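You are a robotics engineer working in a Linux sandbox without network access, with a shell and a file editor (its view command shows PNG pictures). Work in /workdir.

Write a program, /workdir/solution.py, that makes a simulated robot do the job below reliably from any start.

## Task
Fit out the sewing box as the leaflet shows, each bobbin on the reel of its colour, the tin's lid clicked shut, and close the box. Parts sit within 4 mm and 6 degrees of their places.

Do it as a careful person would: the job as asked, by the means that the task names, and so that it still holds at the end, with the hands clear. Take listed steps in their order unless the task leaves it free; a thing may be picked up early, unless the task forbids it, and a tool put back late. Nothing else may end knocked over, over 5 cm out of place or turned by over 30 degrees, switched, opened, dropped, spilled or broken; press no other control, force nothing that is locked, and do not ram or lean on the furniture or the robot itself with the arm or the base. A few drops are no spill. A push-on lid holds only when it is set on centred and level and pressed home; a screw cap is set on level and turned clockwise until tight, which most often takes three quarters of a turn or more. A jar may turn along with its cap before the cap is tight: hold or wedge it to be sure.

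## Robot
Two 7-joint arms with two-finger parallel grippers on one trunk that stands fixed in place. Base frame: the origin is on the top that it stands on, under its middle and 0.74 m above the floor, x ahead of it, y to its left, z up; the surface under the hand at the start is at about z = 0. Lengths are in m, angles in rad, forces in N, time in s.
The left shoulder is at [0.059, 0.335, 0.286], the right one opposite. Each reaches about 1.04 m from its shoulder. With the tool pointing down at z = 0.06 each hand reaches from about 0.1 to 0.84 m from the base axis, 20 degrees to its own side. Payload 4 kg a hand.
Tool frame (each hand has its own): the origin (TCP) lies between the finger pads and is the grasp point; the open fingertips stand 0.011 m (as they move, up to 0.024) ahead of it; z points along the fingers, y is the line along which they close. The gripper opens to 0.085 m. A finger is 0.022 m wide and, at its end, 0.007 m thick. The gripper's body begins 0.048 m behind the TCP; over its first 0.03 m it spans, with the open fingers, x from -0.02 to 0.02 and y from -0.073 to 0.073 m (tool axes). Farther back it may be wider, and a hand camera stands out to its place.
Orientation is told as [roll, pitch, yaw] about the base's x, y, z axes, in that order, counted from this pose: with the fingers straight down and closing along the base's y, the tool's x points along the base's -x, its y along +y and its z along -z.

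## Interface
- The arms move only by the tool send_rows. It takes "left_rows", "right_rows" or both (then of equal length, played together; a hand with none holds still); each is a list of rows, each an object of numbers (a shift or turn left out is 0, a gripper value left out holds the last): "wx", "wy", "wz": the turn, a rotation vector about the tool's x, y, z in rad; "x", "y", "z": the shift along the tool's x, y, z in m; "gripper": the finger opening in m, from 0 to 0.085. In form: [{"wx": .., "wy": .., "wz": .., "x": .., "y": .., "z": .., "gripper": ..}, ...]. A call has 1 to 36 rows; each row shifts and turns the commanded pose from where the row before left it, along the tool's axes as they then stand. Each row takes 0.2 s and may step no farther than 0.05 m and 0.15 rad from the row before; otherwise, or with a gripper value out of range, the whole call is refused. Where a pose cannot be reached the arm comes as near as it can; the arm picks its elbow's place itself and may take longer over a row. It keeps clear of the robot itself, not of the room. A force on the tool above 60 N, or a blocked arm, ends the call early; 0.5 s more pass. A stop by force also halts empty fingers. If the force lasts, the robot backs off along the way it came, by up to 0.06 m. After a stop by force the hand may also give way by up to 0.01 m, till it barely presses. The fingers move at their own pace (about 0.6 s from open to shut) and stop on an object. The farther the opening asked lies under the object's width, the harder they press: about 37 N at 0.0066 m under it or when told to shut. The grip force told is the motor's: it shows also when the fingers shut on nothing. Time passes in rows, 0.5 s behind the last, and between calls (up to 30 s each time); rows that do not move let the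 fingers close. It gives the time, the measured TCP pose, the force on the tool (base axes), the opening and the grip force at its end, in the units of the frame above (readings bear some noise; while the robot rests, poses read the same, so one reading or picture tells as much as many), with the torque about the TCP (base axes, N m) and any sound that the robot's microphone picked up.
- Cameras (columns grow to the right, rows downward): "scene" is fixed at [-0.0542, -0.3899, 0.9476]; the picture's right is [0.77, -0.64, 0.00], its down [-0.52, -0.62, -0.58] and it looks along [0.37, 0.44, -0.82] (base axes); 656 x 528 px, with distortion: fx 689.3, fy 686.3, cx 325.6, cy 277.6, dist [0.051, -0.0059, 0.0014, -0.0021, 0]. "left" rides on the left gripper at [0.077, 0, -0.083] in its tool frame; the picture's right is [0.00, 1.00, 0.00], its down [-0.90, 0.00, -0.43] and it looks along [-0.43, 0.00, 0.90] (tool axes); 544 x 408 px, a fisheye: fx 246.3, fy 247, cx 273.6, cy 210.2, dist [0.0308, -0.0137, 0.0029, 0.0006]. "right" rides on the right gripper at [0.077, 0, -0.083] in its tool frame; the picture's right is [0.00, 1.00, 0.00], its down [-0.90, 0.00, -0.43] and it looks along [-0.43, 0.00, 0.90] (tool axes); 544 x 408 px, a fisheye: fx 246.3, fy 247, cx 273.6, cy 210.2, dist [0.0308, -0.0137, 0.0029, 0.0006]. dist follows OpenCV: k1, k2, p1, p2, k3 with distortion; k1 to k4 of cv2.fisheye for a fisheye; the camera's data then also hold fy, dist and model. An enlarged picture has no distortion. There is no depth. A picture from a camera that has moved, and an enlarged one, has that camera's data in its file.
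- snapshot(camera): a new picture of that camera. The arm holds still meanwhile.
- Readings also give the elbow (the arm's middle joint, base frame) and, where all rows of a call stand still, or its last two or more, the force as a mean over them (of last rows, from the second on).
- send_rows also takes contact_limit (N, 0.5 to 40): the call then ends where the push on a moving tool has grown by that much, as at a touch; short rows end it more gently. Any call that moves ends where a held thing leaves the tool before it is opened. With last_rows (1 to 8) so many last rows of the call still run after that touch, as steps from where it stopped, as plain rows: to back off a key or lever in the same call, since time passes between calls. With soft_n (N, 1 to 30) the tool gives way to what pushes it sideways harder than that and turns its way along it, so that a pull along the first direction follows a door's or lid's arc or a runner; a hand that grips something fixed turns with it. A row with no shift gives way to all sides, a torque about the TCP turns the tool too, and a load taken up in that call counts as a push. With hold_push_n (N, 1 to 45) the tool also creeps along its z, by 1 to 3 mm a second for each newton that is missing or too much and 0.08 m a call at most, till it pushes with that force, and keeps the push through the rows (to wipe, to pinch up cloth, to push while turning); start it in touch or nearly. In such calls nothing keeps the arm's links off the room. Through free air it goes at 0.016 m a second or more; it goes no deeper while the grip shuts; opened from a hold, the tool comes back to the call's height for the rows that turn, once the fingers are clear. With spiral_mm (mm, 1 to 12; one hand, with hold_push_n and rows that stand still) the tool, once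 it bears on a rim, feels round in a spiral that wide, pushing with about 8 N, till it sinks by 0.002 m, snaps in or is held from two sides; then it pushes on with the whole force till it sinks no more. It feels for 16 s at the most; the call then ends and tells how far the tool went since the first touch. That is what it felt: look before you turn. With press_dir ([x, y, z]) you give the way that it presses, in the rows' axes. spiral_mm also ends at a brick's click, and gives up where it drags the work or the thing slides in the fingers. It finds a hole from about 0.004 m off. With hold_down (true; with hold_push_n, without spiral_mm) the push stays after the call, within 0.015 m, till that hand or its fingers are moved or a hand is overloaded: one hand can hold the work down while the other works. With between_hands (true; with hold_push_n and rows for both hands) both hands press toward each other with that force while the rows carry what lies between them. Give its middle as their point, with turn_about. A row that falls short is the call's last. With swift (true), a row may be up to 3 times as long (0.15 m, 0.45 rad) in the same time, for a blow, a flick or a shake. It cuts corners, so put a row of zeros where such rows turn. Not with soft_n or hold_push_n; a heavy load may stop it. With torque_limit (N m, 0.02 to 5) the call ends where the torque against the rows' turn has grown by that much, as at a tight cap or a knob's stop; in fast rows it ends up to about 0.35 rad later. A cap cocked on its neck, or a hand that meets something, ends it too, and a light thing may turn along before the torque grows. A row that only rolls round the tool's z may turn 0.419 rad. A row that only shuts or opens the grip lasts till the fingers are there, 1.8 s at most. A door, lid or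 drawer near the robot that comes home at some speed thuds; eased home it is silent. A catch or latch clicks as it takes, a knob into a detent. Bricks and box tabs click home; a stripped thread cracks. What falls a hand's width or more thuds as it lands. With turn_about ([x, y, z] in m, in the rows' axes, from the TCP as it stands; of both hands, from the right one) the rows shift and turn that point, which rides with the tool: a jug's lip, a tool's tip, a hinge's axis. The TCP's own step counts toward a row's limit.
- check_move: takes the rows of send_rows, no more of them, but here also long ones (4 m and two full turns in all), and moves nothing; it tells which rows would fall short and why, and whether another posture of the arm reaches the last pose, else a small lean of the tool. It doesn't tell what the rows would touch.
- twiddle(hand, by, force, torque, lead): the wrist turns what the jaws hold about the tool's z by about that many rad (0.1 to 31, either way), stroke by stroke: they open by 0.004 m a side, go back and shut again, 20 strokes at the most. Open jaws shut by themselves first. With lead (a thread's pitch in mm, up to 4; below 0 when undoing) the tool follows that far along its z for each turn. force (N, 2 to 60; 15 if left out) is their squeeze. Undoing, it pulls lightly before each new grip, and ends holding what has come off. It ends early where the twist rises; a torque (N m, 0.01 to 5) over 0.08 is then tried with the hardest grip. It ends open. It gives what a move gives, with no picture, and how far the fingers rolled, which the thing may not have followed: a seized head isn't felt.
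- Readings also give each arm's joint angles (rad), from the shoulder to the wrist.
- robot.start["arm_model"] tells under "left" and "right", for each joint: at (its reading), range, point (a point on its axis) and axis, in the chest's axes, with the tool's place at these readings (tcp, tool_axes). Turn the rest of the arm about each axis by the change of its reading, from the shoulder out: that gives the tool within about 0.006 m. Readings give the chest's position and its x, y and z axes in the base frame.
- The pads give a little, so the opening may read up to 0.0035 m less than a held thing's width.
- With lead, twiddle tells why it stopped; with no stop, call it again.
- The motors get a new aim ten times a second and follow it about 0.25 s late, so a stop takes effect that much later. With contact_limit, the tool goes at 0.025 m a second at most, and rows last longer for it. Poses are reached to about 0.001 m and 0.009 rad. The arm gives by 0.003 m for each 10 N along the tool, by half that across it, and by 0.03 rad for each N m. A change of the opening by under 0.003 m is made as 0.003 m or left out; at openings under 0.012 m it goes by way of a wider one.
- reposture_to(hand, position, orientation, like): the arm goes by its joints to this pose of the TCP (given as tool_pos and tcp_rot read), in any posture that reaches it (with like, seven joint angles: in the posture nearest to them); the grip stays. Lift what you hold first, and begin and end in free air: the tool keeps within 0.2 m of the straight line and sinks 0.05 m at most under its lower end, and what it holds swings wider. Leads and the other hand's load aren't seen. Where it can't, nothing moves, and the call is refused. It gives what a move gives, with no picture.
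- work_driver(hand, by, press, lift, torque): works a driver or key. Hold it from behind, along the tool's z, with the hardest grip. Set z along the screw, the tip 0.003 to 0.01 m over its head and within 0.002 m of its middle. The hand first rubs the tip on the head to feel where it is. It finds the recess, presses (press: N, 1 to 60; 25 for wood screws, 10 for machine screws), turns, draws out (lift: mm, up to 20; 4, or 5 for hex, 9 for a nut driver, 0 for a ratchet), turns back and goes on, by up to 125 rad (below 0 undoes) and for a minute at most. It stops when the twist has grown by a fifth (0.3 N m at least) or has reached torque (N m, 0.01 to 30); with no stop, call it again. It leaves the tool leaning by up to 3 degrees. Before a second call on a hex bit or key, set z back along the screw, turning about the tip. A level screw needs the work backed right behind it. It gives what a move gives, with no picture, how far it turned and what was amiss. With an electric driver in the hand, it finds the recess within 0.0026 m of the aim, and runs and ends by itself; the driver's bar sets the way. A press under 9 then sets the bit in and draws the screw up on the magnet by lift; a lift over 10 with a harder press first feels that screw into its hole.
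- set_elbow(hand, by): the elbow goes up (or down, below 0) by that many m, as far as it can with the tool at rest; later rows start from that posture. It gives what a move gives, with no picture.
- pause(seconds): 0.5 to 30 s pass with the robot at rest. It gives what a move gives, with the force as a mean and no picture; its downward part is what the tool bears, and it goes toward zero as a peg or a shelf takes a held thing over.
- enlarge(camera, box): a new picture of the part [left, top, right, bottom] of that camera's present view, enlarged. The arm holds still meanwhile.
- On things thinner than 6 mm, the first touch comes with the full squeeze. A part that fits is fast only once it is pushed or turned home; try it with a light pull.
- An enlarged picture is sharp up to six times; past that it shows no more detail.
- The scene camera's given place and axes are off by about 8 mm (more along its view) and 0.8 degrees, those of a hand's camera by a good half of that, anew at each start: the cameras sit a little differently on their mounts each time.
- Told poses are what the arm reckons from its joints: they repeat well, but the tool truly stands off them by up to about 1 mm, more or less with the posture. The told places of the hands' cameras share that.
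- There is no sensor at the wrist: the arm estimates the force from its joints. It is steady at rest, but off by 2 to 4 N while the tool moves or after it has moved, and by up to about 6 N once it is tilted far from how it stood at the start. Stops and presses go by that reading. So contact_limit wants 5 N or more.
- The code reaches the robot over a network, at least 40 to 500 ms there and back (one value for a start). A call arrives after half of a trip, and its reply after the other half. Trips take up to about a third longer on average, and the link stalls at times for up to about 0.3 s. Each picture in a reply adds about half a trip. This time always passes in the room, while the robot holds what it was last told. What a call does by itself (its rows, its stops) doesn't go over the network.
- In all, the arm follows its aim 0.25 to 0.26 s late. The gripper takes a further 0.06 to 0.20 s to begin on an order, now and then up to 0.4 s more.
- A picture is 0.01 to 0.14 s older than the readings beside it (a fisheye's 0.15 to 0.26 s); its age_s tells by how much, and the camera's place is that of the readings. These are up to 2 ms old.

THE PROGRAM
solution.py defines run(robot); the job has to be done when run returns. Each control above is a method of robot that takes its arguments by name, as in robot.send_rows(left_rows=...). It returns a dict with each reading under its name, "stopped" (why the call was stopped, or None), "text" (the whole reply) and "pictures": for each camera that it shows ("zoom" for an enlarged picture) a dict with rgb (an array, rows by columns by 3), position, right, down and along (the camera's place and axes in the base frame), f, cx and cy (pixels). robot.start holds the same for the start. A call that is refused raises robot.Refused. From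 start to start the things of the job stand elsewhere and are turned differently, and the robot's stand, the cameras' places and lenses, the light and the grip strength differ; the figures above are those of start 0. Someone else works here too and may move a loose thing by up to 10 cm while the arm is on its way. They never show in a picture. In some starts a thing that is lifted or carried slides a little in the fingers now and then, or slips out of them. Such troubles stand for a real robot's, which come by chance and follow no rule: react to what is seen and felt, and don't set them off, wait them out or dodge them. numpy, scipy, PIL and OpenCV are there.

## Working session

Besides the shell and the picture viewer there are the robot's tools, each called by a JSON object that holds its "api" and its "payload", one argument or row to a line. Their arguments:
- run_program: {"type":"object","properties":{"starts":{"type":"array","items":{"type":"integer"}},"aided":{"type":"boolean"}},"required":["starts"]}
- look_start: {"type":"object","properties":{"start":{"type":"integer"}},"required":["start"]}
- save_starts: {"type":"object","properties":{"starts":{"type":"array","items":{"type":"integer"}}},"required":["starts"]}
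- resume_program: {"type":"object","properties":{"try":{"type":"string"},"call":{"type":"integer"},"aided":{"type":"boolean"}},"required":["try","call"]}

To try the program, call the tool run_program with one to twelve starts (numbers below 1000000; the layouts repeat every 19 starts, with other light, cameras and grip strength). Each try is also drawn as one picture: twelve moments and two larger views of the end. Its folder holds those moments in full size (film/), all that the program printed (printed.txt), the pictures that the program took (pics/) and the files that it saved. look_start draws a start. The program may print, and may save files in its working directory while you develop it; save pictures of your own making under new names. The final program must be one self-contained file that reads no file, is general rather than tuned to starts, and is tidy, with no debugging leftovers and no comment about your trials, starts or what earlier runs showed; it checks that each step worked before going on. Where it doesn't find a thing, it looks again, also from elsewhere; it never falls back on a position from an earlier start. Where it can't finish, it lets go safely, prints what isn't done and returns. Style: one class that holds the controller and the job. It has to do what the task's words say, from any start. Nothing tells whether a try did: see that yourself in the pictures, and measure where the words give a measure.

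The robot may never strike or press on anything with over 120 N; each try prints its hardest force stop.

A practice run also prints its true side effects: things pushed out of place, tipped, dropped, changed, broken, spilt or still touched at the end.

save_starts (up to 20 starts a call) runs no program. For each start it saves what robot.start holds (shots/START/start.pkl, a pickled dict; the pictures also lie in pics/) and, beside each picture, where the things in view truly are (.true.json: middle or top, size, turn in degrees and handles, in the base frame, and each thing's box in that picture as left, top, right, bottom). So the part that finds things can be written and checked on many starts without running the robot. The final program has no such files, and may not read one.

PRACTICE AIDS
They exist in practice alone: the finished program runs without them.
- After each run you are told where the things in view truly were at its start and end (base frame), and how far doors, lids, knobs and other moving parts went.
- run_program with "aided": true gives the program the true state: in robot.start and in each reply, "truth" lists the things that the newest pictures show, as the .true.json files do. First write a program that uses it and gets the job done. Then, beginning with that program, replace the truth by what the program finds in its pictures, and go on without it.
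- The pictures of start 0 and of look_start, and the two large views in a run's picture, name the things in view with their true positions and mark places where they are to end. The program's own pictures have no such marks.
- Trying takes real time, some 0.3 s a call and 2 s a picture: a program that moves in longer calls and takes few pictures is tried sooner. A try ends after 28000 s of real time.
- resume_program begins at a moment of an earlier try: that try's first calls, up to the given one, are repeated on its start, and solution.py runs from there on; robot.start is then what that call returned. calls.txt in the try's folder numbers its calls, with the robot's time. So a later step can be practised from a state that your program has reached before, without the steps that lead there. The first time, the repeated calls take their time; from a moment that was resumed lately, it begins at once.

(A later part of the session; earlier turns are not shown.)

View /tmp/a.png

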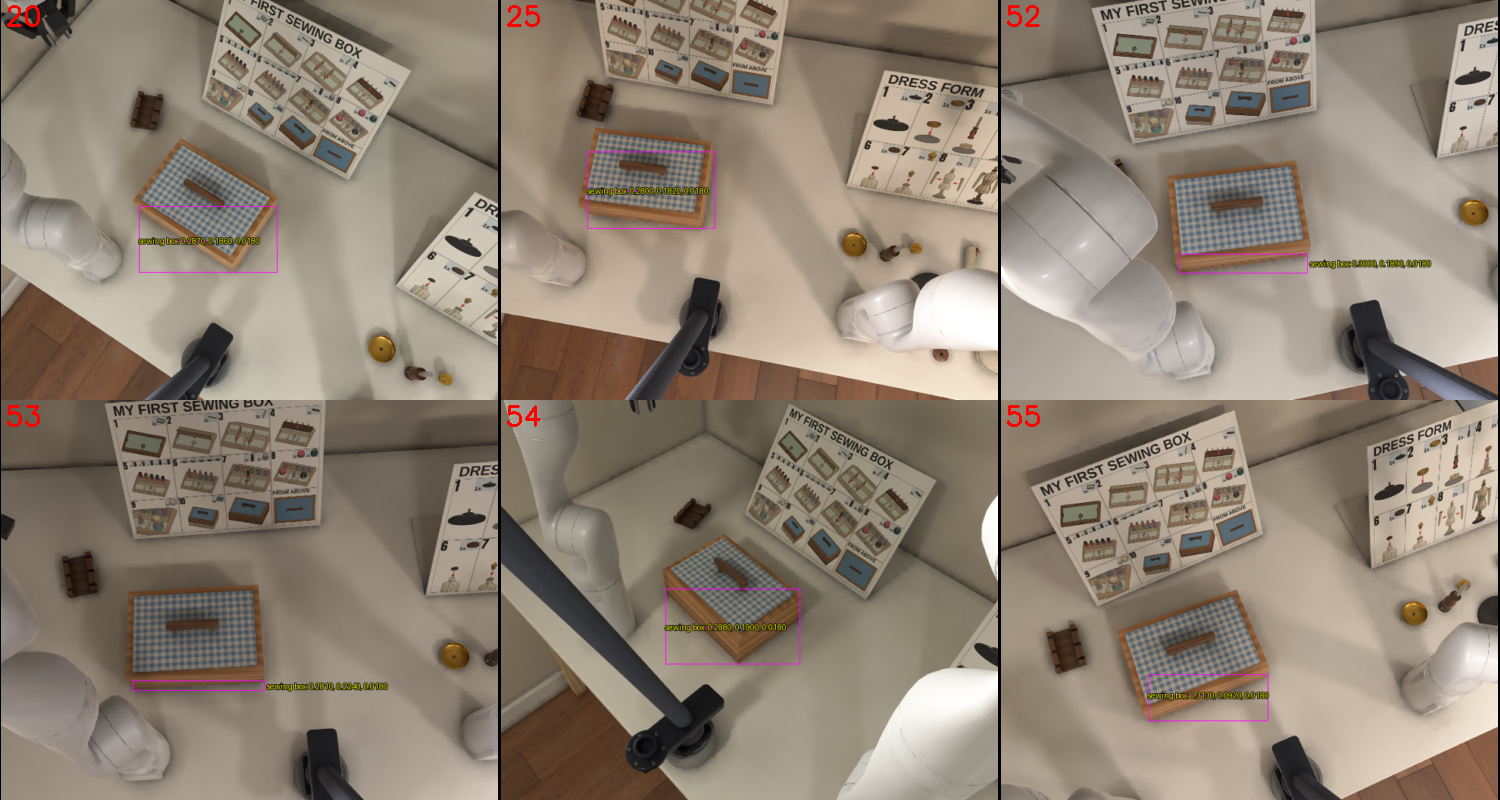

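{"api": "run_program", "payload": {
  "starts": [57,58,59,60,61,62]
}}

```text
start 57: the program ran to its end; ended at 1376 s after 782 calls; force stops 0; side effects: none; picture: runs/034_start57/film.png
truly, at the start (base frame, m): sewing box middle [0.285, 0.185, 0.018], turned -90.0 degrees; long divider middle [0.484, 0.49, 0.026], turned -87.0 degrees; short divider middle [0.45, 0.488, 0.026], turned -87.0 degrees; short divider middle [0.416, 0.486, 0.026], turned -87.0 degrees; peg rail middle [0.357, -0.114, 0.034], turned -93.0 degrees; cotton reel middle [0.433, -0.042, 0.022], turned 144.0 degrees; full bobbin middle [0.287, -0.342, 0.006], turned -38.0 degrees; cotton reel middle [0.425, 0.159, 0.022], turned -18.0 degrees; full bobbin middle [0.13, -0.125, 0.006], turned -11.0 degrees; cotton reel middle [0.244, -0.145, 0.022], turned -136.0 degrees; full bobbin middle [0.229, 0.01, 0.006], turned 88.0 degrees; cotton reel middle [0.109, 0.167, 0.022], turned -173.0 degrees; full bobbin middle [0.455, -0.102, 0.006], turned 33.0 degrees; cotton reel middle [0.43, 0.107, 0.022], turned 127.0 degrees; full bobbin middle [0.28, 0.351, 0.006], turned -77.0 degrees; felt pincushion middle [0.434, 0.356, 0.018], turned -89.0 degrees
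truly, at the end (base frame, m): sewing box middle [0.285, 0.184, 0.018], turned -90.0 degrees; long divider middle [0.293, 0.184, 0.028], turned -90.0 degrees; short divider middle [0.255, 0.143, 0.028], turned 0.0 degrees; short divider middle [0.254, 0.224, 0.028], turned 0.0 degrees; peg rail middle [0.334, 0.185, 0.042], turned -89.0 degrees; cotton reel middle [0.333, 0.275, 0.038], turned 145.0 degrees; full bobbin middle [0.334, 0.275, 0.066], turned -49.0 degrees; cotton reel middle [0.334, 0.229, 0.038], turned -32.0 degrees; full bobbin middle [0.334, 0.23, 0.066], turned -7.0 degrees; cotton reel middle [0.334, 0.184, 0.038], turned -105.0 degrees; full bobbin middle [0.334, 0.185, 0.066], turned 89.0 degrees; cotton reel middle [0.335, 0.14, 0.038], turned 143.0 degrees; full bobbin middle [0.335, 0.14, 0.066], turned 43.0 degrees; cotton reel middle [0.335, 0.093, 0.038], turned 142.0 degrees; full bobbin middle [0.335, 0.095, 0.066], turned -154.0 degrees; felt pincushion middle [0.25, 0.264, 0.026], turned -51.0 degrees
At 1045 s: the pincushion has slipped out of the fingers
The job is done.

start 58: the program ran to its end; ended at 1107 s after 689 calls; force stops 0; side effects: none; picture: runs/034_start58/film.png
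truly, at the start (base frame, m): sewing box middle [0.285, 0.185, 0.018], turned -90.0 degrees; long divider middle [0.456, 0.473, 0.026], turned -67.0 degrees; short divider middle [0.425, 0.46, 0.026], turned -67.0 degrees; short divider middle [0.394, 0.447, 0.026], turned -67.0 degrees; peg rail middle [0.319, -0.12, 0.034], turned -87.0 degrees; cotton reel middle [0.44, -0.118, 0.022], turned -133.0 degrees; full bobbin middle [0.47, 0.277, 0.006], turned 109.0 degrees; cotton reel middle [0.236, -0.05, 0.022], turned -142.0 degrees; full bobbin middle [0.093, 0.042, 0.006], turned 88.0 degrees; cotton reel middle [0.117, -0.014, 0.022], turned 90.0 degrees; full bobbin middle [0.134, -0.224, 0.006], turned -40.0 degrees; cotton reel middle [0.401, 0.017, 0.022], turned 98.0 degrees; full bobbin middle [0.136, 0.03, 0.006], turned -118.0 degrees; cotton reel middle [0.149, -0.114, 0.022], turned -177.0 degrees; full bobbin middle [0.486, 0.161, 0.006], turned 18.0 degrees; felt pincushion middle [0.124, 0.115, 0.018], turned -2.0 degrees
truly, at the end (base frame, m): sewing box middle [0.285, 0.186, 0.018], turned -90.0 degrees; long divider middle [0.293, 0.186, 0.028], turned -90.0 degrees; short divider middle [0.255, 0.146, 0.028], turned 0.0 degrees; short divider middle [0.255, 0.226, 0.028], turned 0.0 degrees; peg rail middle [0.333, 0.187, 0.042], turned -90.0 degrees; cotton reel middle [0.333, 0.278, 0.038], turned -133.0 degrees; full bobbin middle [0.334, 0.277, 0.066], turned 109.0 degrees; cotton reel middle [0.333, 0.232, 0.038], turned -143.0 degrees; full bobbin middle [0.333, 0.232, 0.066], turned -123.0 degrees; cotton reel middle [0.333, 0.186, 0.038], turned 15.0 degrees; full bobbin middle [0.333, 0.187, 0.066], turned -41.0 degrees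; cotton reel middle [0.332, 0.143, 0.038], turned 142.0 degrees; full bobbin middle [0.332, 0.142, 0.066], turned -119.0 degrees; cotton reel middle [0.332, 0.097, 0.038], turned -84.0 degrees; full bobbin middle [0.332, 0.098, 0.066], turned 62.0 degrees; felt pincushion middle [0.249, 0.267, 0.026], turned -125.0 degrees
At 554 s: the purple reel isn't between the fingers
The job is done.

start 59: the program ran to its end; ended at 2586 s after 1238 calls; force stops 0; side effects: none; picture: runs/034_start59/film.png
truly, at the start (base frame, m): sewing box middle [0.28, 0.189, 0.018], turned -94.0 degrees; long divider middle [0.437, 0.501, 0.026], turned -98.0 degrees; short divider middle [0.403, 0.506, 0.026], turned -98.0 degrees; short divider middle [0.369, 0.511, 0.026], turned -98.0 degrees; peg rail middle [0.361, -0.123, 0.034], turned -88.0 degrees; cotton reel middle [0.223, -0.085, 0.022], turned 49.0 degrees; full bobbin middle [0.113, 0.19, 0.006], turned 38.0 degrees; cotton reel middle [0.445, 0.225, 0.022], turned -52.0 degrees; full bobbin middle [0.16, -0.182, 0.006], turned 87.0 degrees; cotton reel middle [0.095, -0.047, 0.022], turned 157.0 degrees; full bobbin middle [0.502, -0.045, 0.006], turned 161.0 degrees; cotton reel middle [0.43, 0.066, 0.022], turned 100.0 degrees; full bobbin middle [0.055, -0.119, 0.006], turned 28.0 degrees; cotton reel middle [0.451, -0.083, 0.022], turned 21.0 degrees; full bobbin middle [0.255, -0.037, 0.006], turned 165.0 degrees; felt pincushion middle [0.488, 0.133, 0.018], turned -80.0 degrees
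truly, at the end (base frame, m): sewing box middle [0.281, 0.189, 0.018], turned -93.0 degrees; long divider middle [0.289, 0.189, 0.028], turned -93.0 degrees; short divider middle [0.253, 0.23, 0.028], turned -3.0 degrees; short divider middle [0.249, 0.151, 0.028], turned -4.0 degrees; peg rail middle [0.329, 0.185, 0.042], turned -94.0 degrees; cotton reel middle [0.336, 0.274, 0.038], turned 60.0 degrees; cotton reel middle [0.333, 0.23, 0.038], turned -57.0 degrees; full bobbin middle [0.329, 0.185, 0.066], turned -143.0 degrees; cotton reel middle [0.325, 0.14, 0.038], turned 141.0 degrees; cotton reel middle [0.322, 0.096, 0.038], turned 18.0 degrees; full bobbin middle [0.322, 0.095, 0.066], turned 176.0 degrees; felt pincushion middle [0.251, 0.272, 0.026], turned -113.0 degrees; steel thimble middle [0.226, 0.193, 0.019], turned -22.0 degrees; needle case middle [0.262, 0.19, 0.037], turned 17.0 degrees; button tin middle [0.242, 0.113, 0.022], turned -178.0 degrees; box lid middle [0.282, 0.188, 0.074], turned 87.0 degrees
At 245 s: the long divider has slipped out of the fingers
At 364 s: the long divider isn't where it was
At 469 s: the long divider isn't between the fingers
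At 625 s: the left short divider isn't where it was
At 797 s: the right short divider isn't where it was
At 980 s: the peg rail has slipped out of the fingers
At 1245 s: the green reel isn't between the fingers
At 1956 s: the button tin isn't where it was
At 2077 s: the button tin isn't where it was
At 2203 s: the button tin isn't where it was
The job is done.

start 60: the program ran to its end; ended at 1139 s after 665 calls; force stops 0; side effects: none; picture: runs/034_start60/film.png
truly, at the start (base frame, m): sewing box middle [0.285, 0.185, 0.018], turned -90.0 degrees; long divider middle [0.507, 0.425, 0.026], turned -91.0 degrees; short divider middle [0.473, 0.425, 0.026], turned -91.0 degrees; short divider middle [0.439, 0.426, 0.026], turned -91.0 degrees; peg rail middle [0.33, -0.091, 0.034], turned -90.0 degrees; cotton reel middle [0.113, 0.163, 0.022], turned 53.0 degrees; full bobbin middle [0.263, -0.142, 0.006], turned 143.0 degrees; cotton reel middle [0.418, 0.141, 0.022], turned -37.0 degrees; full bobbin middle [0.461, -0.107, 0.006], turned -27.0 degrees; cotton reel middle [0.515, -0.182, 0.022], turned -171.0 degrees; full bobbin middle [0.196, 0.017, 0.006], turned 120.0 degrees; cotton reel middle [0.201, -0.224, 0.022], turned 54.0 degrees; full bobbin middle [0.266, -0.09, 0.006], turned -151.0 degrees; cotton reel middle [0.019, -0.174, 0.022], turned 133.0 degrees; full bobbin middle [0.165, 0.239, 0.006], turned 167.0 degrees; felt pincushion middle [0.452, 0.263, 0.018], turned -108.0 degrees
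truly, at the end (base frame, m): sewing box middle [0.284, 0.187, 0.018], turned -90.0 degrees; long divider middle [0.293, 0.187, 0.028], turned -90.0 degrees; short divider middle [0.254, 0.147, 0.028], turned 0.0 degrees; short divider middle [0.254, 0.227, 0.028], turned 0.0 degrees; peg rail middle [0.333, 0.187, 0.042], turned -91.0 degrees; cotton reel middle [0.333, 0.277, 0.038], turned -38.0 degrees; full bobbin middle [0.334, 0.277, 0.066], turned 142.0 degrees; cotton reel middle [0.333, 0.233, 0.038], turned -8.0 degrees; full bobbin middle [0.333, 0.232, 0.066], turned -20.0 degrees; cotton reel middle [0.332, 0.187, 0.038], turned -127.0 degrees; full bobbin middle [0.333, 0.187, 0.066], turned 119.0 degrees; cotton reel middle [0.332, 0.141, 0.038], turned 68.0 degrees; full bobbin middle [0.332, 0.142, 0.066], turned -148.0 degrees; full bobbin middle [0.332, 0.097, 0.066], turned 166.0 degrees; felt pincushion middle [0.247, 0.268, 0.026], turned 132.0 degrees; steel thimble middle [0.228, 0.187, 0.019], turned 122.0 degrees
The job is done.

start 61: the program ran to its end; ended at 1289 s after 819 calls; force stops 0; side effects: none; picture: runs/034_start61/film.png
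truly, at the start (base frame, m): sewing box middle [0.285, 0.185, 0.018], turned -90.0 degrees; long divider middle [0.456, 0.418, 0.026], turned -79.0 degrees; short divider middle [0.422, 0.412, 0.026], turned -79.0 degrees; short divider middle [0.389, 0.405, 0.026], turned -79.0 degrees; peg rail middle [0.354, -0.094, 0.034], turned -89.0 degrees; cotton reel middle [0.214, -0.135, 0.022], turned 177.0 degrees; full bobbin middle [0.141, 0.054, 0.006], turned 5.0 degrees; cotton reel middle [0.27, -0.14, 0.022], turned -154.0 degrees; full bobbin middle [0.48, 0.071, 0.006], turned 139.0 degrees; cotton reel middle [0.223, -0.2, 0.022], turned -36.0 degrees; full bobbin middle [0.175, -0.222, 0.006], turned 82.0 degrees; cotton reel middle [0.08, -0.136, 0.022], turned 62.0 degrees; full bobbin middle [0.132, -0.253, 0.006], turned -62.0 degrees; cotton reel middle [0.277, -0.235, 0.022], turned -178.0 degrees; full bobbin middle [0.1, 0.18, 0.006], turned -30.0 degrees; felt pincushion middle [0.438, 0.141, 0.018], turned -9.0 degrees
truly, at the end (base frame, m): sewing box middle [0.285, 0.187, 0.018], turned -90.0 degrees; long divider middle [0.293, 0.186, 0.028], turned -90.0 degrees; short divider middle [0.255, 0.146, 0.028], turned 0.0 degrees; short divider middle [0.255, 0.226, 0.028], turned 0.0 degrees; peg rail middle [0.334, 0.187, 0.042], turned -91.0 degrees; cotton reel middle [0.334, 0.277, 0.038], turned -169.0 degrees; full bobbin middle [0.335, 0.277, 0.066], turned 5.0 degrees; cotton reel middle [0.334, 0.232, 0.038], turned -155.0 degrees; full bobbin middle [0.334, 0.232, 0.066], turned 139.0 degrees; cotton reel middle [0.333, 0.186, 0.038], turned 9.0 degrees; full bobbin middle [0.333, 0.187, 0.066], turned 82.0 degrees; cotton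 reel middle [0.333, 0.142, 0.038], turned 122.0 degrees; full bobbin middle [0.333, 0.141, 0.066], turned -151.0 degrees; cotton reel middle [0.333, 0.096, 0.038], turned -164.0 degrees; full bobbin middle [0.333, 0.097, 0.066], turned -90.0 degrees; felt pincushion middle [0.248, 0.268, 0.026], turned 21.0 degrees
At 966 s: the button tin has slipped out of the fingers
The job is done.

start 62: the program ran to its end; ended at 1257 s after 758 calls; force stops 0; side effects: none; picture: runs/034_start62/film.png
truly, at the start (base frame, m): sewing box middle [0.285, 0.185, 0.018], turned -90.0 degrees; long divider middle [0.482, 0.449, 0.026], turned -74.0 degrees; short divider middle [0.45, 0.439, 0.026], turned -74.0 degrees; short divider middle [0.417, 0.43, 0.026], turned -74.0 degrees; peg rail middle [0.331, -0.108, 0.034], turned -89.0 degrees; cotton reel middle [0.151, -0.017, 0.022], turned -175.0 degrees; full bobbin middle [0.141, 0.226, 0.006], turned 130.0 degrees; cotton reel middle [0.546, -0.093, 0.022], turned 111.0 degrees; full bobbin middle [0.122, -0.211, 0.006], turned 16.0 degrees; cotton reel middle [0.065, -0.117, 0.022], turned 164.0 degrees; full bobbin middle [0.49, 0.09, 0.006], turned -39.0 degrees; cotton reel middle [0.399, -0.217, 0.022], turned 47.0 degrees; full bobbin middle [0.112, -0.168, 0.006], turned -163.0 degrees; cotton reel middle [0.105, 0.151, 0.022], turned -75.0 degrees; full bobbin middle [0.445, 0.099, 0.006], turned 109.0 degrees; felt pincushion middle [0.57, -0.18, 0.018], turned -70.0 degrees
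truly, at the end (base frame, m): sewing box middle [0.286, 0.186, 0.018], turned -90.0 degrees; long divider middle [0.293, 0.185, 0.028], turned -90.0 degrees; short divider middle [0.255, 0.225, 0.028], turned 0.0 degrees; short divider middle [0.255, 0.145, 0.028], turned 0.0 degrees; peg rail middle [0.334, 0.186, 0.042], turned -91.0 degrees; cotton reel middle [0.335, 0.277, 0.038], turned 140.0 degrees; full bobbin middle [0.336, 0.276, 0.066], turned 94.0 degrees; cotton reel middle [0.335, 0.232, 0.038], turned 81.0 degrees; full bobbin middle [0.335, 0.231, 0.066], turned 1.0 degrees; cotton reel middle [0.334, 0.186, 0.038], turned -122.0 degrees; full bobbin middle [0.335, 0.186, 0.066], turned -54.0 degrees; cotton reel middle [0.334, 0.141, 0.038], turned 61.0 degrees; full bobbin middle [0.334, 0.141, 0.066], turned -148.0 degrees; cotton reel middle [0.333, 0.097, 0.038], turned -166.0 degrees; full bobbin middle [0.333, 0.096, 0.066], turned 109.0 degrees; felt pincushion middle [0.249, 0.267, 0.026], turned 5.0 degrees
At 560 s: the red bobbin isn't between the fingers
The job is done.
```

```bash
cd /workdir; for r in runs/034_start* runs/033_start*; do echo $r $(grep "centre" $r/log.txt | cut -c9- | tr -d '\n'); done; grep -vE "^   \[|check|votes|routes|sweep" runs/034_start59/log.txt | awk '/=== button tin/{f=1} f' | grep -v "examined.* 0\.[012][0-9] [0-9]* \(True\|False\)" | cut -c1-170 | head -90
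```

```text
runs/034_start57 pincushion [[-0.0, -1.7], [1.0, -0.7]] button tin [[-2.5, 1.8], [-1.3, -0.0]] button tin [[0.5, 1.2], [2.4, -0.4]]
runs/034_start58 pincushion [[0.4, 0.9], [-0.4, -0.6]] button tin [[1.2, 1.1], [0.7, 0.9]]
runs/034_start59 pincushion [[1.7, -0.0], [1.1, 1.1]] button tin [[2.4, 3.1], [2.6, 2.9]] button tin [[2.2, 3.0], [2.5, 2.6]] button tin [[2.2, 3.1], [2.2, 2.6]] button tin [[2.3, 3.2], [2.3, 2.7]]
runs/034_start60 pincushion [[-0.7, 1.0], [-2.2, 1.7]] pincushion [[-1.0, -1.0], [-2.0, 0.2]] button tin [[-0.5, 0.6], [0.2, -0.5]]
runs/034_start61 pincushion [[-0.4, -2.7], [-1.1, -1.6]] pincushion [[-0.1, -0.7], [-0.9, 0.4]] button tin [[0.1, 2.6], [0.6, 2.1]] button tin [[0.5, 3.0], [-0.1, 2.8]] button tin [[-1.6, 0.0], [-1.2, -1.0]]
runs/034_start62 pincushion [[-0.3, 0.1], [0.7, 0.5]] button tin [[1.1, 3.3], [0.2, 1.9]] button tin [[1.7, 3.7], [0.7, 3.4]] button tin [[1.0, 3.7], [0.7, 3.5]] button tin [[0.5, -0.1], [1.4, -0.6]]
runs/033_start20 pincushion [[-0.5, 0.4], [-1.1, -0.6]] button tin [[-0.3, 1.4], [0.2, 1.1]]
runs/033_start25 pincushion [[-0.2, 1.7], [0.3, 1.5]] button tin [[-0.5, 1.6], [-0.5, 0.8]]
runs/033_start52 pincushion [[0.9, 0.3], [0.5, 1.9]] button tin [[0.7, -3.0], [0.3, -3.2]] button tin [[0.5, 0.6], [0.3, 0.2]]
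runs/033_start53 pincushion [[-0.6, 0.8], [-0.8, 1.5]] button tin [[0.8, -0.6], [1.5, -1.5]]
runs/033_start54 pincushion [[-2.2, -1.1], [-1.8, 0.8]] pincushion [[-0.7, -0.0], [-2.1, 0.1]] button tin [[-0.5, 1.3], [-0.0, 0.3]]
runs/033_start55 pincushion [[0.1, -1.6], [0.4, 1.4]] button tin [[-1.6, -2.5], [-2.1, -2.6]] button tin [[0.1, 0.3], [-0.4, -0.1]] pincushion [[0.2, -1.4], [0.2, 1.0]] button tin [[0.1, 0.2], [-0.3, -0.2]]
=== button tin t=1875.7 real=1444
  plan button tin right [ 0.532 -0.206  0.03   0.     0.    -2.356] [ 0.24   0.111  0.039  0.     0.    -2.422] 2.4
  fit#120 button tin [-1.7  0.2  0.   0.   0.  -0. ] [0.65] at [ 530.  -205.9    0. ] -90.0
  fit#121 button tin [ 0.  -0.1  0.   0.   0.  -0. ] [0.4] at [ 530.4 -206.4   -0. ] -90.0
  fit#122 button tin [ 0.5  0.4 -1.1 -0.3  6.8  0. ] [0.57] at [240.5 111.7 104.6] -94.07
  grip 0.57 0.62 [0.7 0.1 1.1] [ 0.005 -0.005 -0.   ]
  fit#123 box [ 0.2  0.7 -1.3  0.   0.   0.8] [0.73] at [281.9 189.7  -1. ] -93.74
  lower 38 [ 0.6  0.2 -0.2 -1.   2.   1.3]
  lower 0 [0.1 0.6 0.5 1.  0.  1.3]
  fit#124 button tin [ 0.7 -0.1 -1.5  0.1  7.1  0. ] [0.55] at [240.7 112.5   9.3] -93.67
  grip 0.55 0.6 [0.5 0.6 1.5] [ 0.005 -0.005 -0.   ]
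  rise 0.5 [0.1 0.6]
  fit#125 button tin [ 0.4  0.7  0.   0.   0.  -0. ] [0.61] at [240.4 112.    7.3] -93.74
  placed [0.3 0.8 0. ]
=== tin lid t=1918.9 real=1476
  plan tin lid left [ 0.222 -0.201  0.023  0.     0.     1.309] [0.24  0.112 0.053 0.    0.    1.506] 1.39
  fit#126 tin lid [ 0.2 -0.2  0.   0.   0.   0. ] [0.37] at [ 222.5 -200.8    0. ] -105.0
  fit#127 tin lid [ 0.2 -0.   0.   0.   0.   0. ] [0.48] at [ 221.6 -200.5    0. ] -105.0
  fit#128 tin lid [ -0.3   0.    0.9   2.  -10.    0. ] [0.63] at [241.1 113.2 103.3] -93.83
  grip 0.63 0.68 [ 0.   0.4 -0.9] [ 0.01  -0.002 -0.   ]
  fit#129 box [-0.9 -0.1  0.5  0.   0.   0.3] [0.76] at [281.  189.7  -0.5] -93.72
  fit#130 button tin [-0.1 -0.4  0.   0.   0.  -0. ] [0.38] at [239.4 111.5   7.8] -93.72
  TROUBLE the button tin isn't where it was 
  fit#131 tin lid [-0.7  0.2  1.3  2.  -9.5  0. ] [0.49] at [ 223.1 -200.3  103.6] -104.94
  grip 0.49 0.54 [ 0.   0.9 -1.3] [ 0.01  -0.002 -0.   ]
=== button tin t=1974.6 real=1509
  survey16 8 views
  guess button tin 0.28 [240. 112.  24.] 0.1
  survey17 3 views
  examined button tin 0.28 0.5 [] 0.36 505 False [241. 113.  24.] 0.02
  examined button tin 0.18 0.56 [] 0.39 307 False [241. 113.  19.] 3.1
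=== tin lid t=2044.9 real=1552
  plan tin lid left [ 0.222 -0.2    0.023  0.     0.     0.785] [0.239 0.111 0.053 0.    0.    0.72 ] 1.39
  fit#132 tin lid [-0.1  0.1  0.   0.   0.   0. ] [0.35] at [ 221.5 -200.4    0. ] -90.0
  fit#133 tin lid [-0.  -0.3  0.   0.   0.   0. ] [0.49] at [ 221.3 -200.6    0. ] -90.0
  fit#134 tin lid [ -0.8   0.8   1.1   1.  -11.9   0. ] [0.65] at [240.  112.1 104.5] -93.61
  grip 0.65 0.7 [ 0.2  1.2 -1.1] [ 0.008 -0.009 -0.   ]
  fit#135 box [ 0.4 -0.   0.1  0.   0.  -0. ] [0.74] at [281.4 189.7  -0.4] -93.73
  fit#136 button tin [-1.   0.4  0.   0.   0.   0. ] [0.38] at [238.5 111.6   7.9] -93.73
  TROUBLE the button tin isn't where it was 
  fit#137 tin lid [-1.4  1.   1.4  0.9 -8.3  0. ] [0.56] at [ 221.  -199.6  104.4] -90.11
  grip 0.56 0.61 [ 0.4  1.7 -1.4] [ 0.005 -0.007 -0.   ]
=== button tin t=2095.5 real=1582
  survey18 8 views
  guess button tin 0.28 [240. 112.  25.] 0.05
  survey19 3 views
  examined button tin 0.28 0.54 [] 0.41 505 False [241. 113.  24.] 0.02
  examined button tin 0.18 0.68 [] 0.47 307 False [241. 113.  18.] 3.13
=== tin lid t=2153.9 real=1618
  fit#138 box [-0.1 -0.6  0.3  0.   0.  -2.2] [0.89] at [281.3 189.1  -0.1] -93.85
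  fit#139 box [ 0.5 -0.1  0.2  0.   0.   1.1] [0.86] at [281.7 189.    0.1] -93.79
  fit#140 long divider [-0.5  0.2  0.   0.   0.  -1.3] [0.88 0.86] at [289.2 188.5   8.4] -93.82
  fit#141 left short divider [-0.5  0.3  0.   0.   0.  -6.4] [0.87 0.92] at [253.2 230.9   8.4] -184.0
  fit#142 right short divider [-1.  -0.1  0.   0.   0.  -6.9] [0.9  0.89] at [247.9 151.4   8.4] -183.81
  fit#143 peg rail [-0.2  0.1  0.   0.   0.   1.9] [0.85 0.79] at [329.3 185.5   8.4] -94.81
  fit#144 red reel [-0.4 -0.2  0.   0.   0.   0. ] [0.53 0.64] at [336.8 274.4  14.8] -94.93
  fit#145 yellow reel [-1.2 -0.2  0.   0.   0.  -0. ] [0.65 0.71] at [332.6 230.2  14.8] -94.93
  fit#146 green reel [-0.8  0.3  0.   0.   0.  -0. ] [0.78 0.69] at [328.5 185.6  14.8] -94.93
  fit#147 blue reel [ 0.  -0.2  0.   0.   0.  -0. ] [0.76 0.63] at [325.  140.5  14.8] -94.93
  fit#148 purple reel [ 0.1 -0.9  0.   0.   0.  -0. ] [0.77 0.62] at [321.5  95.8  14.8] -94.93
  fit#149 red bobbin [-0.2  0.2  0.   0.   0.  -0. ] [0.71 0.7 ] at [337.9 274.8  58.6] -94.93
  fit#150 yellow bobbin [ 0.2 -0.4  0.   0.   0.   0. ] [0.57 0.55] at [333.4 230.8  58.6] -94.93
  fit#151 green bobbin [-0.3 -0.3  0.   0.   0.  -0. ] [0.66 0.48] at [329.3 185.5  58.6] -94.93
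  fit#152 blue bobbin [1.9 0.9 0.  0.  0.  0. ] [0.61 0.55] at [325.3 140.7  58.6] -94.93
  fit#153 purple bobbin [-0.5 -0.7  0.   0.   0.   0. ] [0.67 0.62] at [321.5  95.1  58.6] -94.93
  fit#154 needle case [0.  0.1 0.  0.  0.  0. ] [0.72 0.76] at [261.7 190.5   8.4] -93.79
  fit#155 thimble [0.1 0.  0.  0.  0.  0. ] [0.77 0.75] at [226.1 193.6   8.4] -93.79
  fit#156 pincushion [ 0.  -0.7  0.   0.   0.  -0. ] [0.52 0.63] at [251.1 273.4   8.4] -93.79
  fit#157 button tin [ 1.1  2.5  0.   0.   0.  -0. ] [0.73 0.59] at [240.9 113.1   8.4] -93.79
  plan tin lid left [ 0.221 -0.201  0.023  0.     0.     1.833] [0.24  0.111 0.054 0.    0.    2.29 ] 1.38
  fit#158 tin lid [-0.6  1.1  0.   0.   0.   0. ] [0.38] at [ 220.7 -199.5    0. ] -120.0
  fit#159 tin lid [0.1 0.1 0.  0.  0.  0. ] [0.47] at [ 221.2 -199.3    0. ] -120.0
  fit#160 tin lid [ 0.1 -0.3  1.1 -1.4 -9.8  0. ] [0.57] at [239.4 111.1 104.1] -93.81
  grip 0.57 0.62 [ 0.2  0.2 -1.1] [0.006 0.008 0.   ]
  fit#161 box [-0.6  0.6 -0.5  0.   0.   0.4] [0.81] at [281.2 189.6  -0.4] -93.77
  fit#162 button tin [0.6 1.8 0.  0.  0.  0. ] [0.39] at [239.8 113.1   7.9] -93.77
  TROUBLE the button tin isn't where it was 
  fit#163 tin lid [ -0.3  -0.1   1.2  -1.2 -12.8   0. ] [0.49] at [ 220.8 -198.9  104.1] -120.0
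  grip 0.49 0.54 [ 0.   0.4 -1.2] [0.008 0.01  0.   ]
=== button tin t=2221.5 real=1656
  survey20 8 views
  guess button tin 0.29 [240. 112.  26.] 0.08
  survey21 3 views
  examined button tin 0.27 0.52 [] 0.36 503 False [241. 113.  24.] 0.03
  examined button tin 0.2 0.53 [] 0.39 308 False [241. 113.  19.] 3.11
=== tin lid t=2305.8 real=1706
  plan tin lid left [ 0.221 -0.199  0.023  0.     0.     2.618] [0.239 0.111 0.053 0.    0.    4.647] 1.46
  fit#164 tin lid [ 0.1 -0.7  0.   0.   0.   0. ] [0.41] at [ 221.3 -199.9    0. ] -210.0
  fit#165 tin lid [0.5 0.1 0.  0.  0.  0. ] [0.39] at [ 221.6 -200.1   -0. ] -210.0
  fit#166 tin lid [-1.2  0.4  1.1  0.1 -4.4  0. ] [0.6] at [239.2 111.  102.3] -93.9
```

```bash
cd /workdir && awk '/=== box lid/{f=1} f' runs/034_start59/log.txt | grep -v "check\|routes" | cut -c1-190 | sed -n 14,62p
```

```text
  fit#178 tin lid [ 0.2 -0.2  0.   0.   0.   0. ] [0.51] at [242.4 113.1  30.5] -93.46
  centre button tin [[2.4, 3.1], [2.6, 2.9]]
  plan tin lid right [ 0.242  0.113  0.054  0.     0.    -1.631] [ 0.242  0.113  0.054  0.     0.    -2.155] 2.04
   [2404.2] l 28  [ 0.4189  0.2798  0.3819 -0.004  -0.004   0.803 ] F [0.2, 2.1, 0.2] w 0.0852 J [ 0.6  0.1  0.5 -0.1]  
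   [2406.9] l 8  [ 0.3485  0.5197  0.3511 -0.003  -0.007   1.206 ] F [1.9, -0.8, 0.7] w 0.0852 J [ 0.2  0.1  0.8 -0.1]  
   [2412.8] r 19  [ 0.2409  0.1127  0.1327  0.002  -0.007  -1.628 ] F [0.5, -2.4, 0.8] w 0.0624 J [ 0.9  0.6 -0.5  0.4]  
  fit#179 box [ 1.  -0.5  0.3  0.   0.  -1.1] [0.88] at [282.3 188.3   0.2] -93.53
   [2415.2] r 3  [ 0.2429  0.1124  0.108   0.002   0.002  -1.628 ] F [0.0, -1.1, 1.1] w 0.0624 J [ 0.9  0.7 -0.5  0.4]  
   [2418.6] r 12 {'contac': 7} [ 0.2432  0.1119  0.06    0.004   0.     -1.628 ] F [-1.3, -1.6, 2.1] w 0.0624 J [ 0.9  0.8 -0.4  0.4] STOP row 12 (right hand): touch 
   [2421.1] r 7  [ 0.2429  0.112   0.1399  0.      0.002  -1.628 ] F [-0.4, -1.2, -1.4] w 0.0624 J [ 0.9  0.6 -0.5  0.4]  
   [2427.3] r 21  [ 0.2654  0.0736  0.1299  0.      0.005  -4.1902] F [1.5, -0.3, 0.3] w 0.0852 J [ 1.2  0.5  0.2 -0.1]  
  fit#180 box [-0.3  0.7 -0.   0.   0.   0.1] [0.9] at [282.  189.    0.2] -93.52
  fit#181 tin lid [-0.3  0.   0.   0.   0.   0. ] [0.42] at [242.5 113.4  30.8] -93.52
   [2436.1] r 26  [ 0.2216  0.1522  0.1294  0.002   0.002  -1.051 ] F [-1.0, -0.8, 0.5] w 0.0852 J [ 0.9  0.7 -0.6  0.5]  
  fit#182 box [ 0.4 -0.2  0.1  0.   0.   1.6] [0.76] at [282.3 188.8   0.2] -93.43
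  fit#183 tin lid [ 0.3 -0.4  0.   0.   0.   0. ] [0.45] at [243.4 112.8  30.8] -93.43
  centre button tin [[2.2, 3.0], [2.5, 2.6]]
  plan tin lid right [ 0.243  0.113  0.054  0.     0.    -1.631] [ 0.243  0.113  0.054  0.     0.    -2.154] 1.86
   [2441.2] r 6  [ 0.2434  0.1129  0.1339  0.      0.002  -1.632 ] F [-1.2, -1.1, -0.3] w 0.0624 J [ 0.9  0.6 -0.5  0.4]  
  fit#184 box [-0.3 -0.3 -0.3  0.   0.  -1.7] [0.91] at [282.  188.5  -0. ] -93.53
   [2443.6] r 3  [ 0.2418  0.1123  0.1078 -0.001   0.     -1.63  ] F [0.7, -0.9, 0.6] w 0.0624 J [ 0.9  0.7 -0.5  0.4]  
   [2447.0] r 12 {'contac': 7} [ 0.2425  0.1124  0.0602  0.002   0.002  -1.63  ] F [0.4, -1.9, 0.8] w 0.0624 J [ 0.9  0.8 -0.4  0.4] STOP row 12 (right hand): touch 
   [2449.4] r 7  [ 0.2424  0.1123  0.1399  0.      0.002  -1.63  ] F [-0.1, -0.3, -1.2] w 0.0624 J [ 0.9  0.6 -0.5  0.4]  
   [2455.7] r 21  [ 0.2654  0.0732  0.1297 -0.002  -0.002  -4.1852] F [-1.1, -2.7, -0.9] w 0.0852 J [ 1.2  0.5  0.2 -0.1]  
  fit#185 box [-0.1  0.2 -0.2  0.   0.   0.1] [0.89] at [281.9 188.7  -0.2] -93.52
  fit#186 tin lid [-0.2  0.3  0.   0.   0.   0. ] [0.42] at [242.5 113.2  30.4] -93.52
   [2464.7] r 26  [ 0.2201  0.1521  0.1293  0.     -0.002  -1.047 ] F [0.2, -2.3, -0.2] w 0.0852 J [ 0.9  0.7 -0.6  0.5]  
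  fit#187 box [0.7 0.4 0.2 0.  0.  2. ] [0.75] at [282.6 189.1   0. ] -93.41
  fit#188 tin lid [ 0.1 -0.5  0.   0.   0.   0. ] [0.45] at [243.4 113.1  30.6] -93.41
  centre button tin [[2.2, 3.1], [2.2, 2.6]]
  plan tin lid right [ 0.243  0.113  0.054  0.     0.    -1.63 ] [ 0.243  0.113  0.054  0.     0.    -2.154] 1.82
   [2469.8] r 6  [ 0.244   0.1134  0.134  -0.002   0.     -1.628 ] F [-1.0, -0.8, -0.7] w 0.0624 J [ 0.9  0.6 -0.5  0.4]  
  fit#189 box [-0.3 -0.6  0.   0.   0.  -1.6] [0.9] at [282.3 188.5   0. ] -93.5
   [2472.3] r 3  [ 0.2432  0.1126  0.1084 -0.003  -0.002  -1.635 ] F [0.8, -2.0, -0.1] w 0.0624 J [ 0.9  0.7 -0.5  0.4]  
   [2475.7] r 12 {'contac': 7} [ 0.2436  0.1132  0.0604 -0.001   0.     -1.635 ] F [0.9, -0.5, 0.2] w 0.0624 J [ 0.9  0.8 -0.4  0.4] STOP row 12 (right hand): touch 
   [2478.2] r 7  [ 0.2434  0.1132  0.1401 -0.003   0.     -1.635 ] F [-0.7, -0.8, 0.3] w 0.0624 J [ 0.9  0.6 -0.5  0.4]  
   [2484.5] r 21  [ 0.2658  0.0734  0.1297 -0.002   0.     -4.1912] F [0.0, -1.4, -1.7] w 0.0852 J [ 1.2  0.5  0.2 -0.1]  
  fit#190 box [-0.4  0.4 -0.1  0.   0.  -0.5] [0.89] at [281.8 188.9  -0. ] -93.53
  fit#191 tin lid [0.  0.3 0.  0.  0.  0. ] [0.4] at [242.5 113.5  30.6] -93.53
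   [2493.4] r 26  [ 0.2202  0.1517  0.1297  0.005  -0.002  -1.053 ] F [0.3, -1.8, -1.7] w 0.0852 J [ 0.9  0.7 -0.6  0.5]  
  fit#192 box [0.7 0.1 0.1 0.  0.  2. ] [0.76] at [282.6 189.    0. ] -93.42
  fit#193 tin lid [ 0.  -0.5  0.   0.   0.   0. ] [0.45] at [243.4 113.   30.6] -93.41
  centre button tin [[2.3, 3.2], [2.3, 2.7]]
  plan tin lid right [ 0.243  0.113  0.054  0.     0.    -1.63 ] [ 0.243  0.113  0.054  0.     0.    -2.154] 1.85
   [2498.5] r 6  [ 0.2437  0.113   0.1338  0.002   0.     -1.634 ] F [0.5, -0.7, 0.4] w 0.0624 J [ 0.9  0.6 -0.5  0.4]  
  fit#194 box [-0.5 -0.5  0.1  0.   0.  -1.6] [0.9] at [282.  188.5   0.1] -93.51
   [2500.9] r 3  [ 0.2429  0.1133  0.1087  0.002  -0.     -1.632 ] F [-0.2, -1.8, 0.7] w 0.0624 J [ 0.9  0.7 -0.5  0.4]  
   [2504.3] r 12 {'contac': 7} [ 0.2436  0.1131  0.06    0.004   0.     -1.634 ] F [-1.0, -2.8, 2.0] w 0.0624 J [ 0.9  0.8 -0.4  0.4] STOP row 12 (right hand): touch 
   [2506.6] r 7  [ 0.2427  0.1132  0.1399  0.002  -0.     -1.632 ] F [-1.1, -0.9, -0.1] w 0.0624 J [ 0.9  0.6 -0.5  0.4]  
```

```bash
cd /workdir && awk '/=== box lid/{f=1} f' runs/034_start62/log.txt | grep -v "check\|routes" | cut -c1-190 | grep -A12 "centre button" | grep -v "fit#.* box\|--" | head -60
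```

```text
  centre button tin [[1.1, 3.3], [0.2, 1.9]]
  plan tin lid right [ 0.251  0.108  0.053  0.     0.    -1.045] [ 0.251  0.108  0.053  0.     0.    -1.045] 1.56
   [1122.2] l 24  [ 0.4197  0.2801  0.3814 -0.002  -0.003   0.794 ] F [-0.6, 0.8, -1.2] w 0.0847 J [-0.2  0.1 -0.3  0. ]  
   [1124.6] l 8  [ 0.3497  0.52    0.3502 -0.005   0.004   1.197 ] F [-0.3, -1.1, -0.9] w 0.0847 J [-0.6  0.1  0.  -0. ]  
   [1129.9] r 19  [ 0.2514  0.1083  0.1305 -0.002  -0.007  -1.043 ] F [0.1, -0.9, 2.1] w 0.0629 J [ 0.7  0.7 -0.8  0.6]  
   [1131.3] r 3  [ 0.2515  0.1079  0.1074  0.002   0.002  -1.045 ] F [0.1, -1.0, -0.4] w 0.0629 J [ 0.7  0.8 -0.7  0.6]  
   [1134.3] r 12 {'contac': 7} [ 0.2513  0.1085  0.0598  0.004   0.002  -1.045 ] F [0.4, -1.4, 1.5] w 0.0629 J [ 0.7  0.8 -0.7  0.7] STOP row 12 (right hand): touch 
   [1136.3] r 7  [ 0.2514  0.1084  0.1395  0.002   0.002  -1.045 ] F [-2.7, -0.6, 1.7] w 0.0629 J [ 0.7  0.7 -0.8  0.6]  
   [1139.2] r 10  [ 0.2046  0.1085  0.1294  0.004  -0.002  -0.005 ] F [0.3, 0.1, 0.2] w 0.0853 J [ 0.7  0.8 -1.   0.8]  
  fit#133 tin lid [1. 1. 0. 0. 0. 0.] [0.41] at [250.8 109.   30.7] -89.99
   [1145.8] r 26  [ 0.2956  0.1083  0.1296  0.     -0.002  -3.14  ] F [-2.4, 0.7, 2.7] w 0.0853 J [ 0.9  0.6 -0.2  0.1]  
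  centre button tin [[1.7, 3.7], [0.7, 3.4]]
  plan tin lid right [ 0.251  0.109  0.054  0.     0.    -4.188] [ 0.251  0.109  0.054  0.     0.    -4.188] 1.59
   [1149.5] r 10  [ 0.2509  0.1092  0.1331  0.003   0.002  -4.1902] F [1.2, 0.0, 1.2] w 0.0623 J [ 1.2  0.6  0.1 -0.1]  
   [1150.9] r 3  [ 0.2508  0.1086  0.1081  0.003   0.003  -4.1902] F [1.3, -1.0, 1.3] w 0.0623 J [ 1.2  0.6  0.1 -0.1]  
   [1154.0] r 12 {'contac': 7} [ 0.252   0.1088  0.0601 -0.005   0.002  -4.1922] F [-1.6, -0.6, 0.9] w 0.0623 J [ 1.2  0.7  0.1 -0.1] STOP row 12 (right hand): touch 
   [1156.0] r 7  [ 0.2519  0.1086  0.1399 -0.003   0.     -4.1922] F [-0.3, -0.6, 1.8] w 0.0623 J [ 1.2  0.6  0.1 -0.1]  
   [1163.8] r 34  [ 0.2056  0.1083  0.1295 -0.004   0.      0.    ] F [0.0, 0.3, 0.8] w 0.0853 J [ 0.7  0.8 -1.   0.8]  
  fit#138 tin lid [-0.2  0.2  0.   0.   0.   0. ] [0.41] at [250.5 109.2  30.9] -90.01
   [1170.4] r 26  [ 0.296   0.1081  0.1302 -0.002  -0.004  -3.138 ] F [-0.5, -0.5, 2.9] w 0.0853 J [ 1.   0.6 -0.2  0.1]  
  fit#140 tin lid [-0.3 -0.2  0.   0.   0.   0. ] [0.53] at [250.5 108.6  30.7] -89.89
  centre button tin [[1.0, 3.7], [0.7, 3.5]]
  plan tin lid right [ 0.251  0.109  0.054  0.     0.    -4.187] [ 0.251  0.109  0.054  0.     0.    -4.187] 1.54
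   [1174.1] r 10  [ 0.2509  0.1091  0.1337  0.003   0.005  -4.1832] F [-0.5, -1.3, 1.4] w 0.0623 J [ 1.2  0.6  0.1 -0.1]  
   [1175.7] r 3  [ 0.2498  0.1088  0.1082  0.002   0.004  -4.1902] F [0.5, -0.4, 1.5] w 0.0623 J [ 1.2  0.6  0.1 -0.1]  
   [1178.7] r 12 {'contac': 7} [ 0.2497  0.1089  0.0537 -0.002  -0.004  -4.1902] F [1.3, -0.8, 1.5] w 0.0623 J [ 1.2  0.7  0.1 -0.1]  
   [1180.5] r 2  [ 0.2497  0.1089  0.0538 -0.003  -0.004  -4.1902] F [1.0, -1.5, 3.9] w 0.0505 J [ 1.2  0.7  0.1 -0.1]  
   [1183.3] r 11  [ 0.2496  0.1055  0.054   0.      0.     -4.1852] F [0.3, -1.9, 0.5] w 0.0505 J [ 1.2  0.7  0.1 -0.1]  
   [1184.5] r 2  [ 0.2495  0.1057  0.0529  0.      0.     -4.1852] F [0.8, -1.4, 0.1] w 0.0589 J [ 1.2  0.7  0.1 -0.1]  
   [1186.5] r 7  [ 0.2492  0.1055  0.1332  0.      0.     -4.1852] F [0.5, -2.0, -0.1] w 0.0589 J [ 1.2  0.6  0.1 -0.1]  
   [1188.0] r 3  [ 0.2728  0.0696  0.13    0.      0.     -4.1872] F [0.3, 1.0, -0.5] w 0.0853 J [ 1.1  0.5  0.1 -0.1]  
  fit#143 tin lid [ 0.5 -0.1  0.   0.   0.   0. ] [0.44] at [249.9 105.4  30.7] -89.96
  centre button tin [[0.5, -0.1], [1.4, -0.6]]
   [1201.2] r 26  [ 0.3163  0.1364  0.1698  0.002  -0.002  -4.1922] F [0.5, -0.8, 0.9] w 0.0853 J [ 1.1  0.6  0.1 -0.1]  
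   [1207.6] r 26  [ 0.2566  0.2391  0.1694 -0.009   0.     -1.045 ] F [-0.3, 1.3, 0.7] w 0.0853 J [ 1.   0.9 -0.7  0.5]  
  fit#148 long divider [-1.  -0.9  0.   0.   0.   2.3] [0.87 0.89] at [294.  186.    8.3] -90.0
  fit#149 left short divider [-0.6 -0.7  0.   0.   0.  -2.9] [0.78 0.86] at [255.7 226.2   8.3] -180.02
  fit#150 right short divider [-1.4 -1.   0.   0.   0.   1.3] [0.85 0.82] at [255.8 145.8   8.3] -180.13
  fit#151 peg rail [0.1 0.2 0.  0.  0.  0.6] [0.82 0.75] at [334.8 187.3   8.3] -90.69
  fit#152 red reel [-0.1  0.7  0.   0.   0.   0. ] [0.58 0.7 ] at [335.5 278.4  14.7] -90.73
  fit#153 yellow reel [0.6 1.2 0.  0.  0.  0. ] [0.66 0.7 ] at [335.7 233.   14.7] -90.73
  fit#154 green reel [-1.1  1.   0.   0.   0.  -0. ] [0.76 0.69] at [334.4 187.3  14.7] -90.73
  fit#155 blue reel [-0.6 -0.2  0.   0.   0.  -0. ] [0.77 0.64] at [334.1 141.6  14.7] -90.73
```

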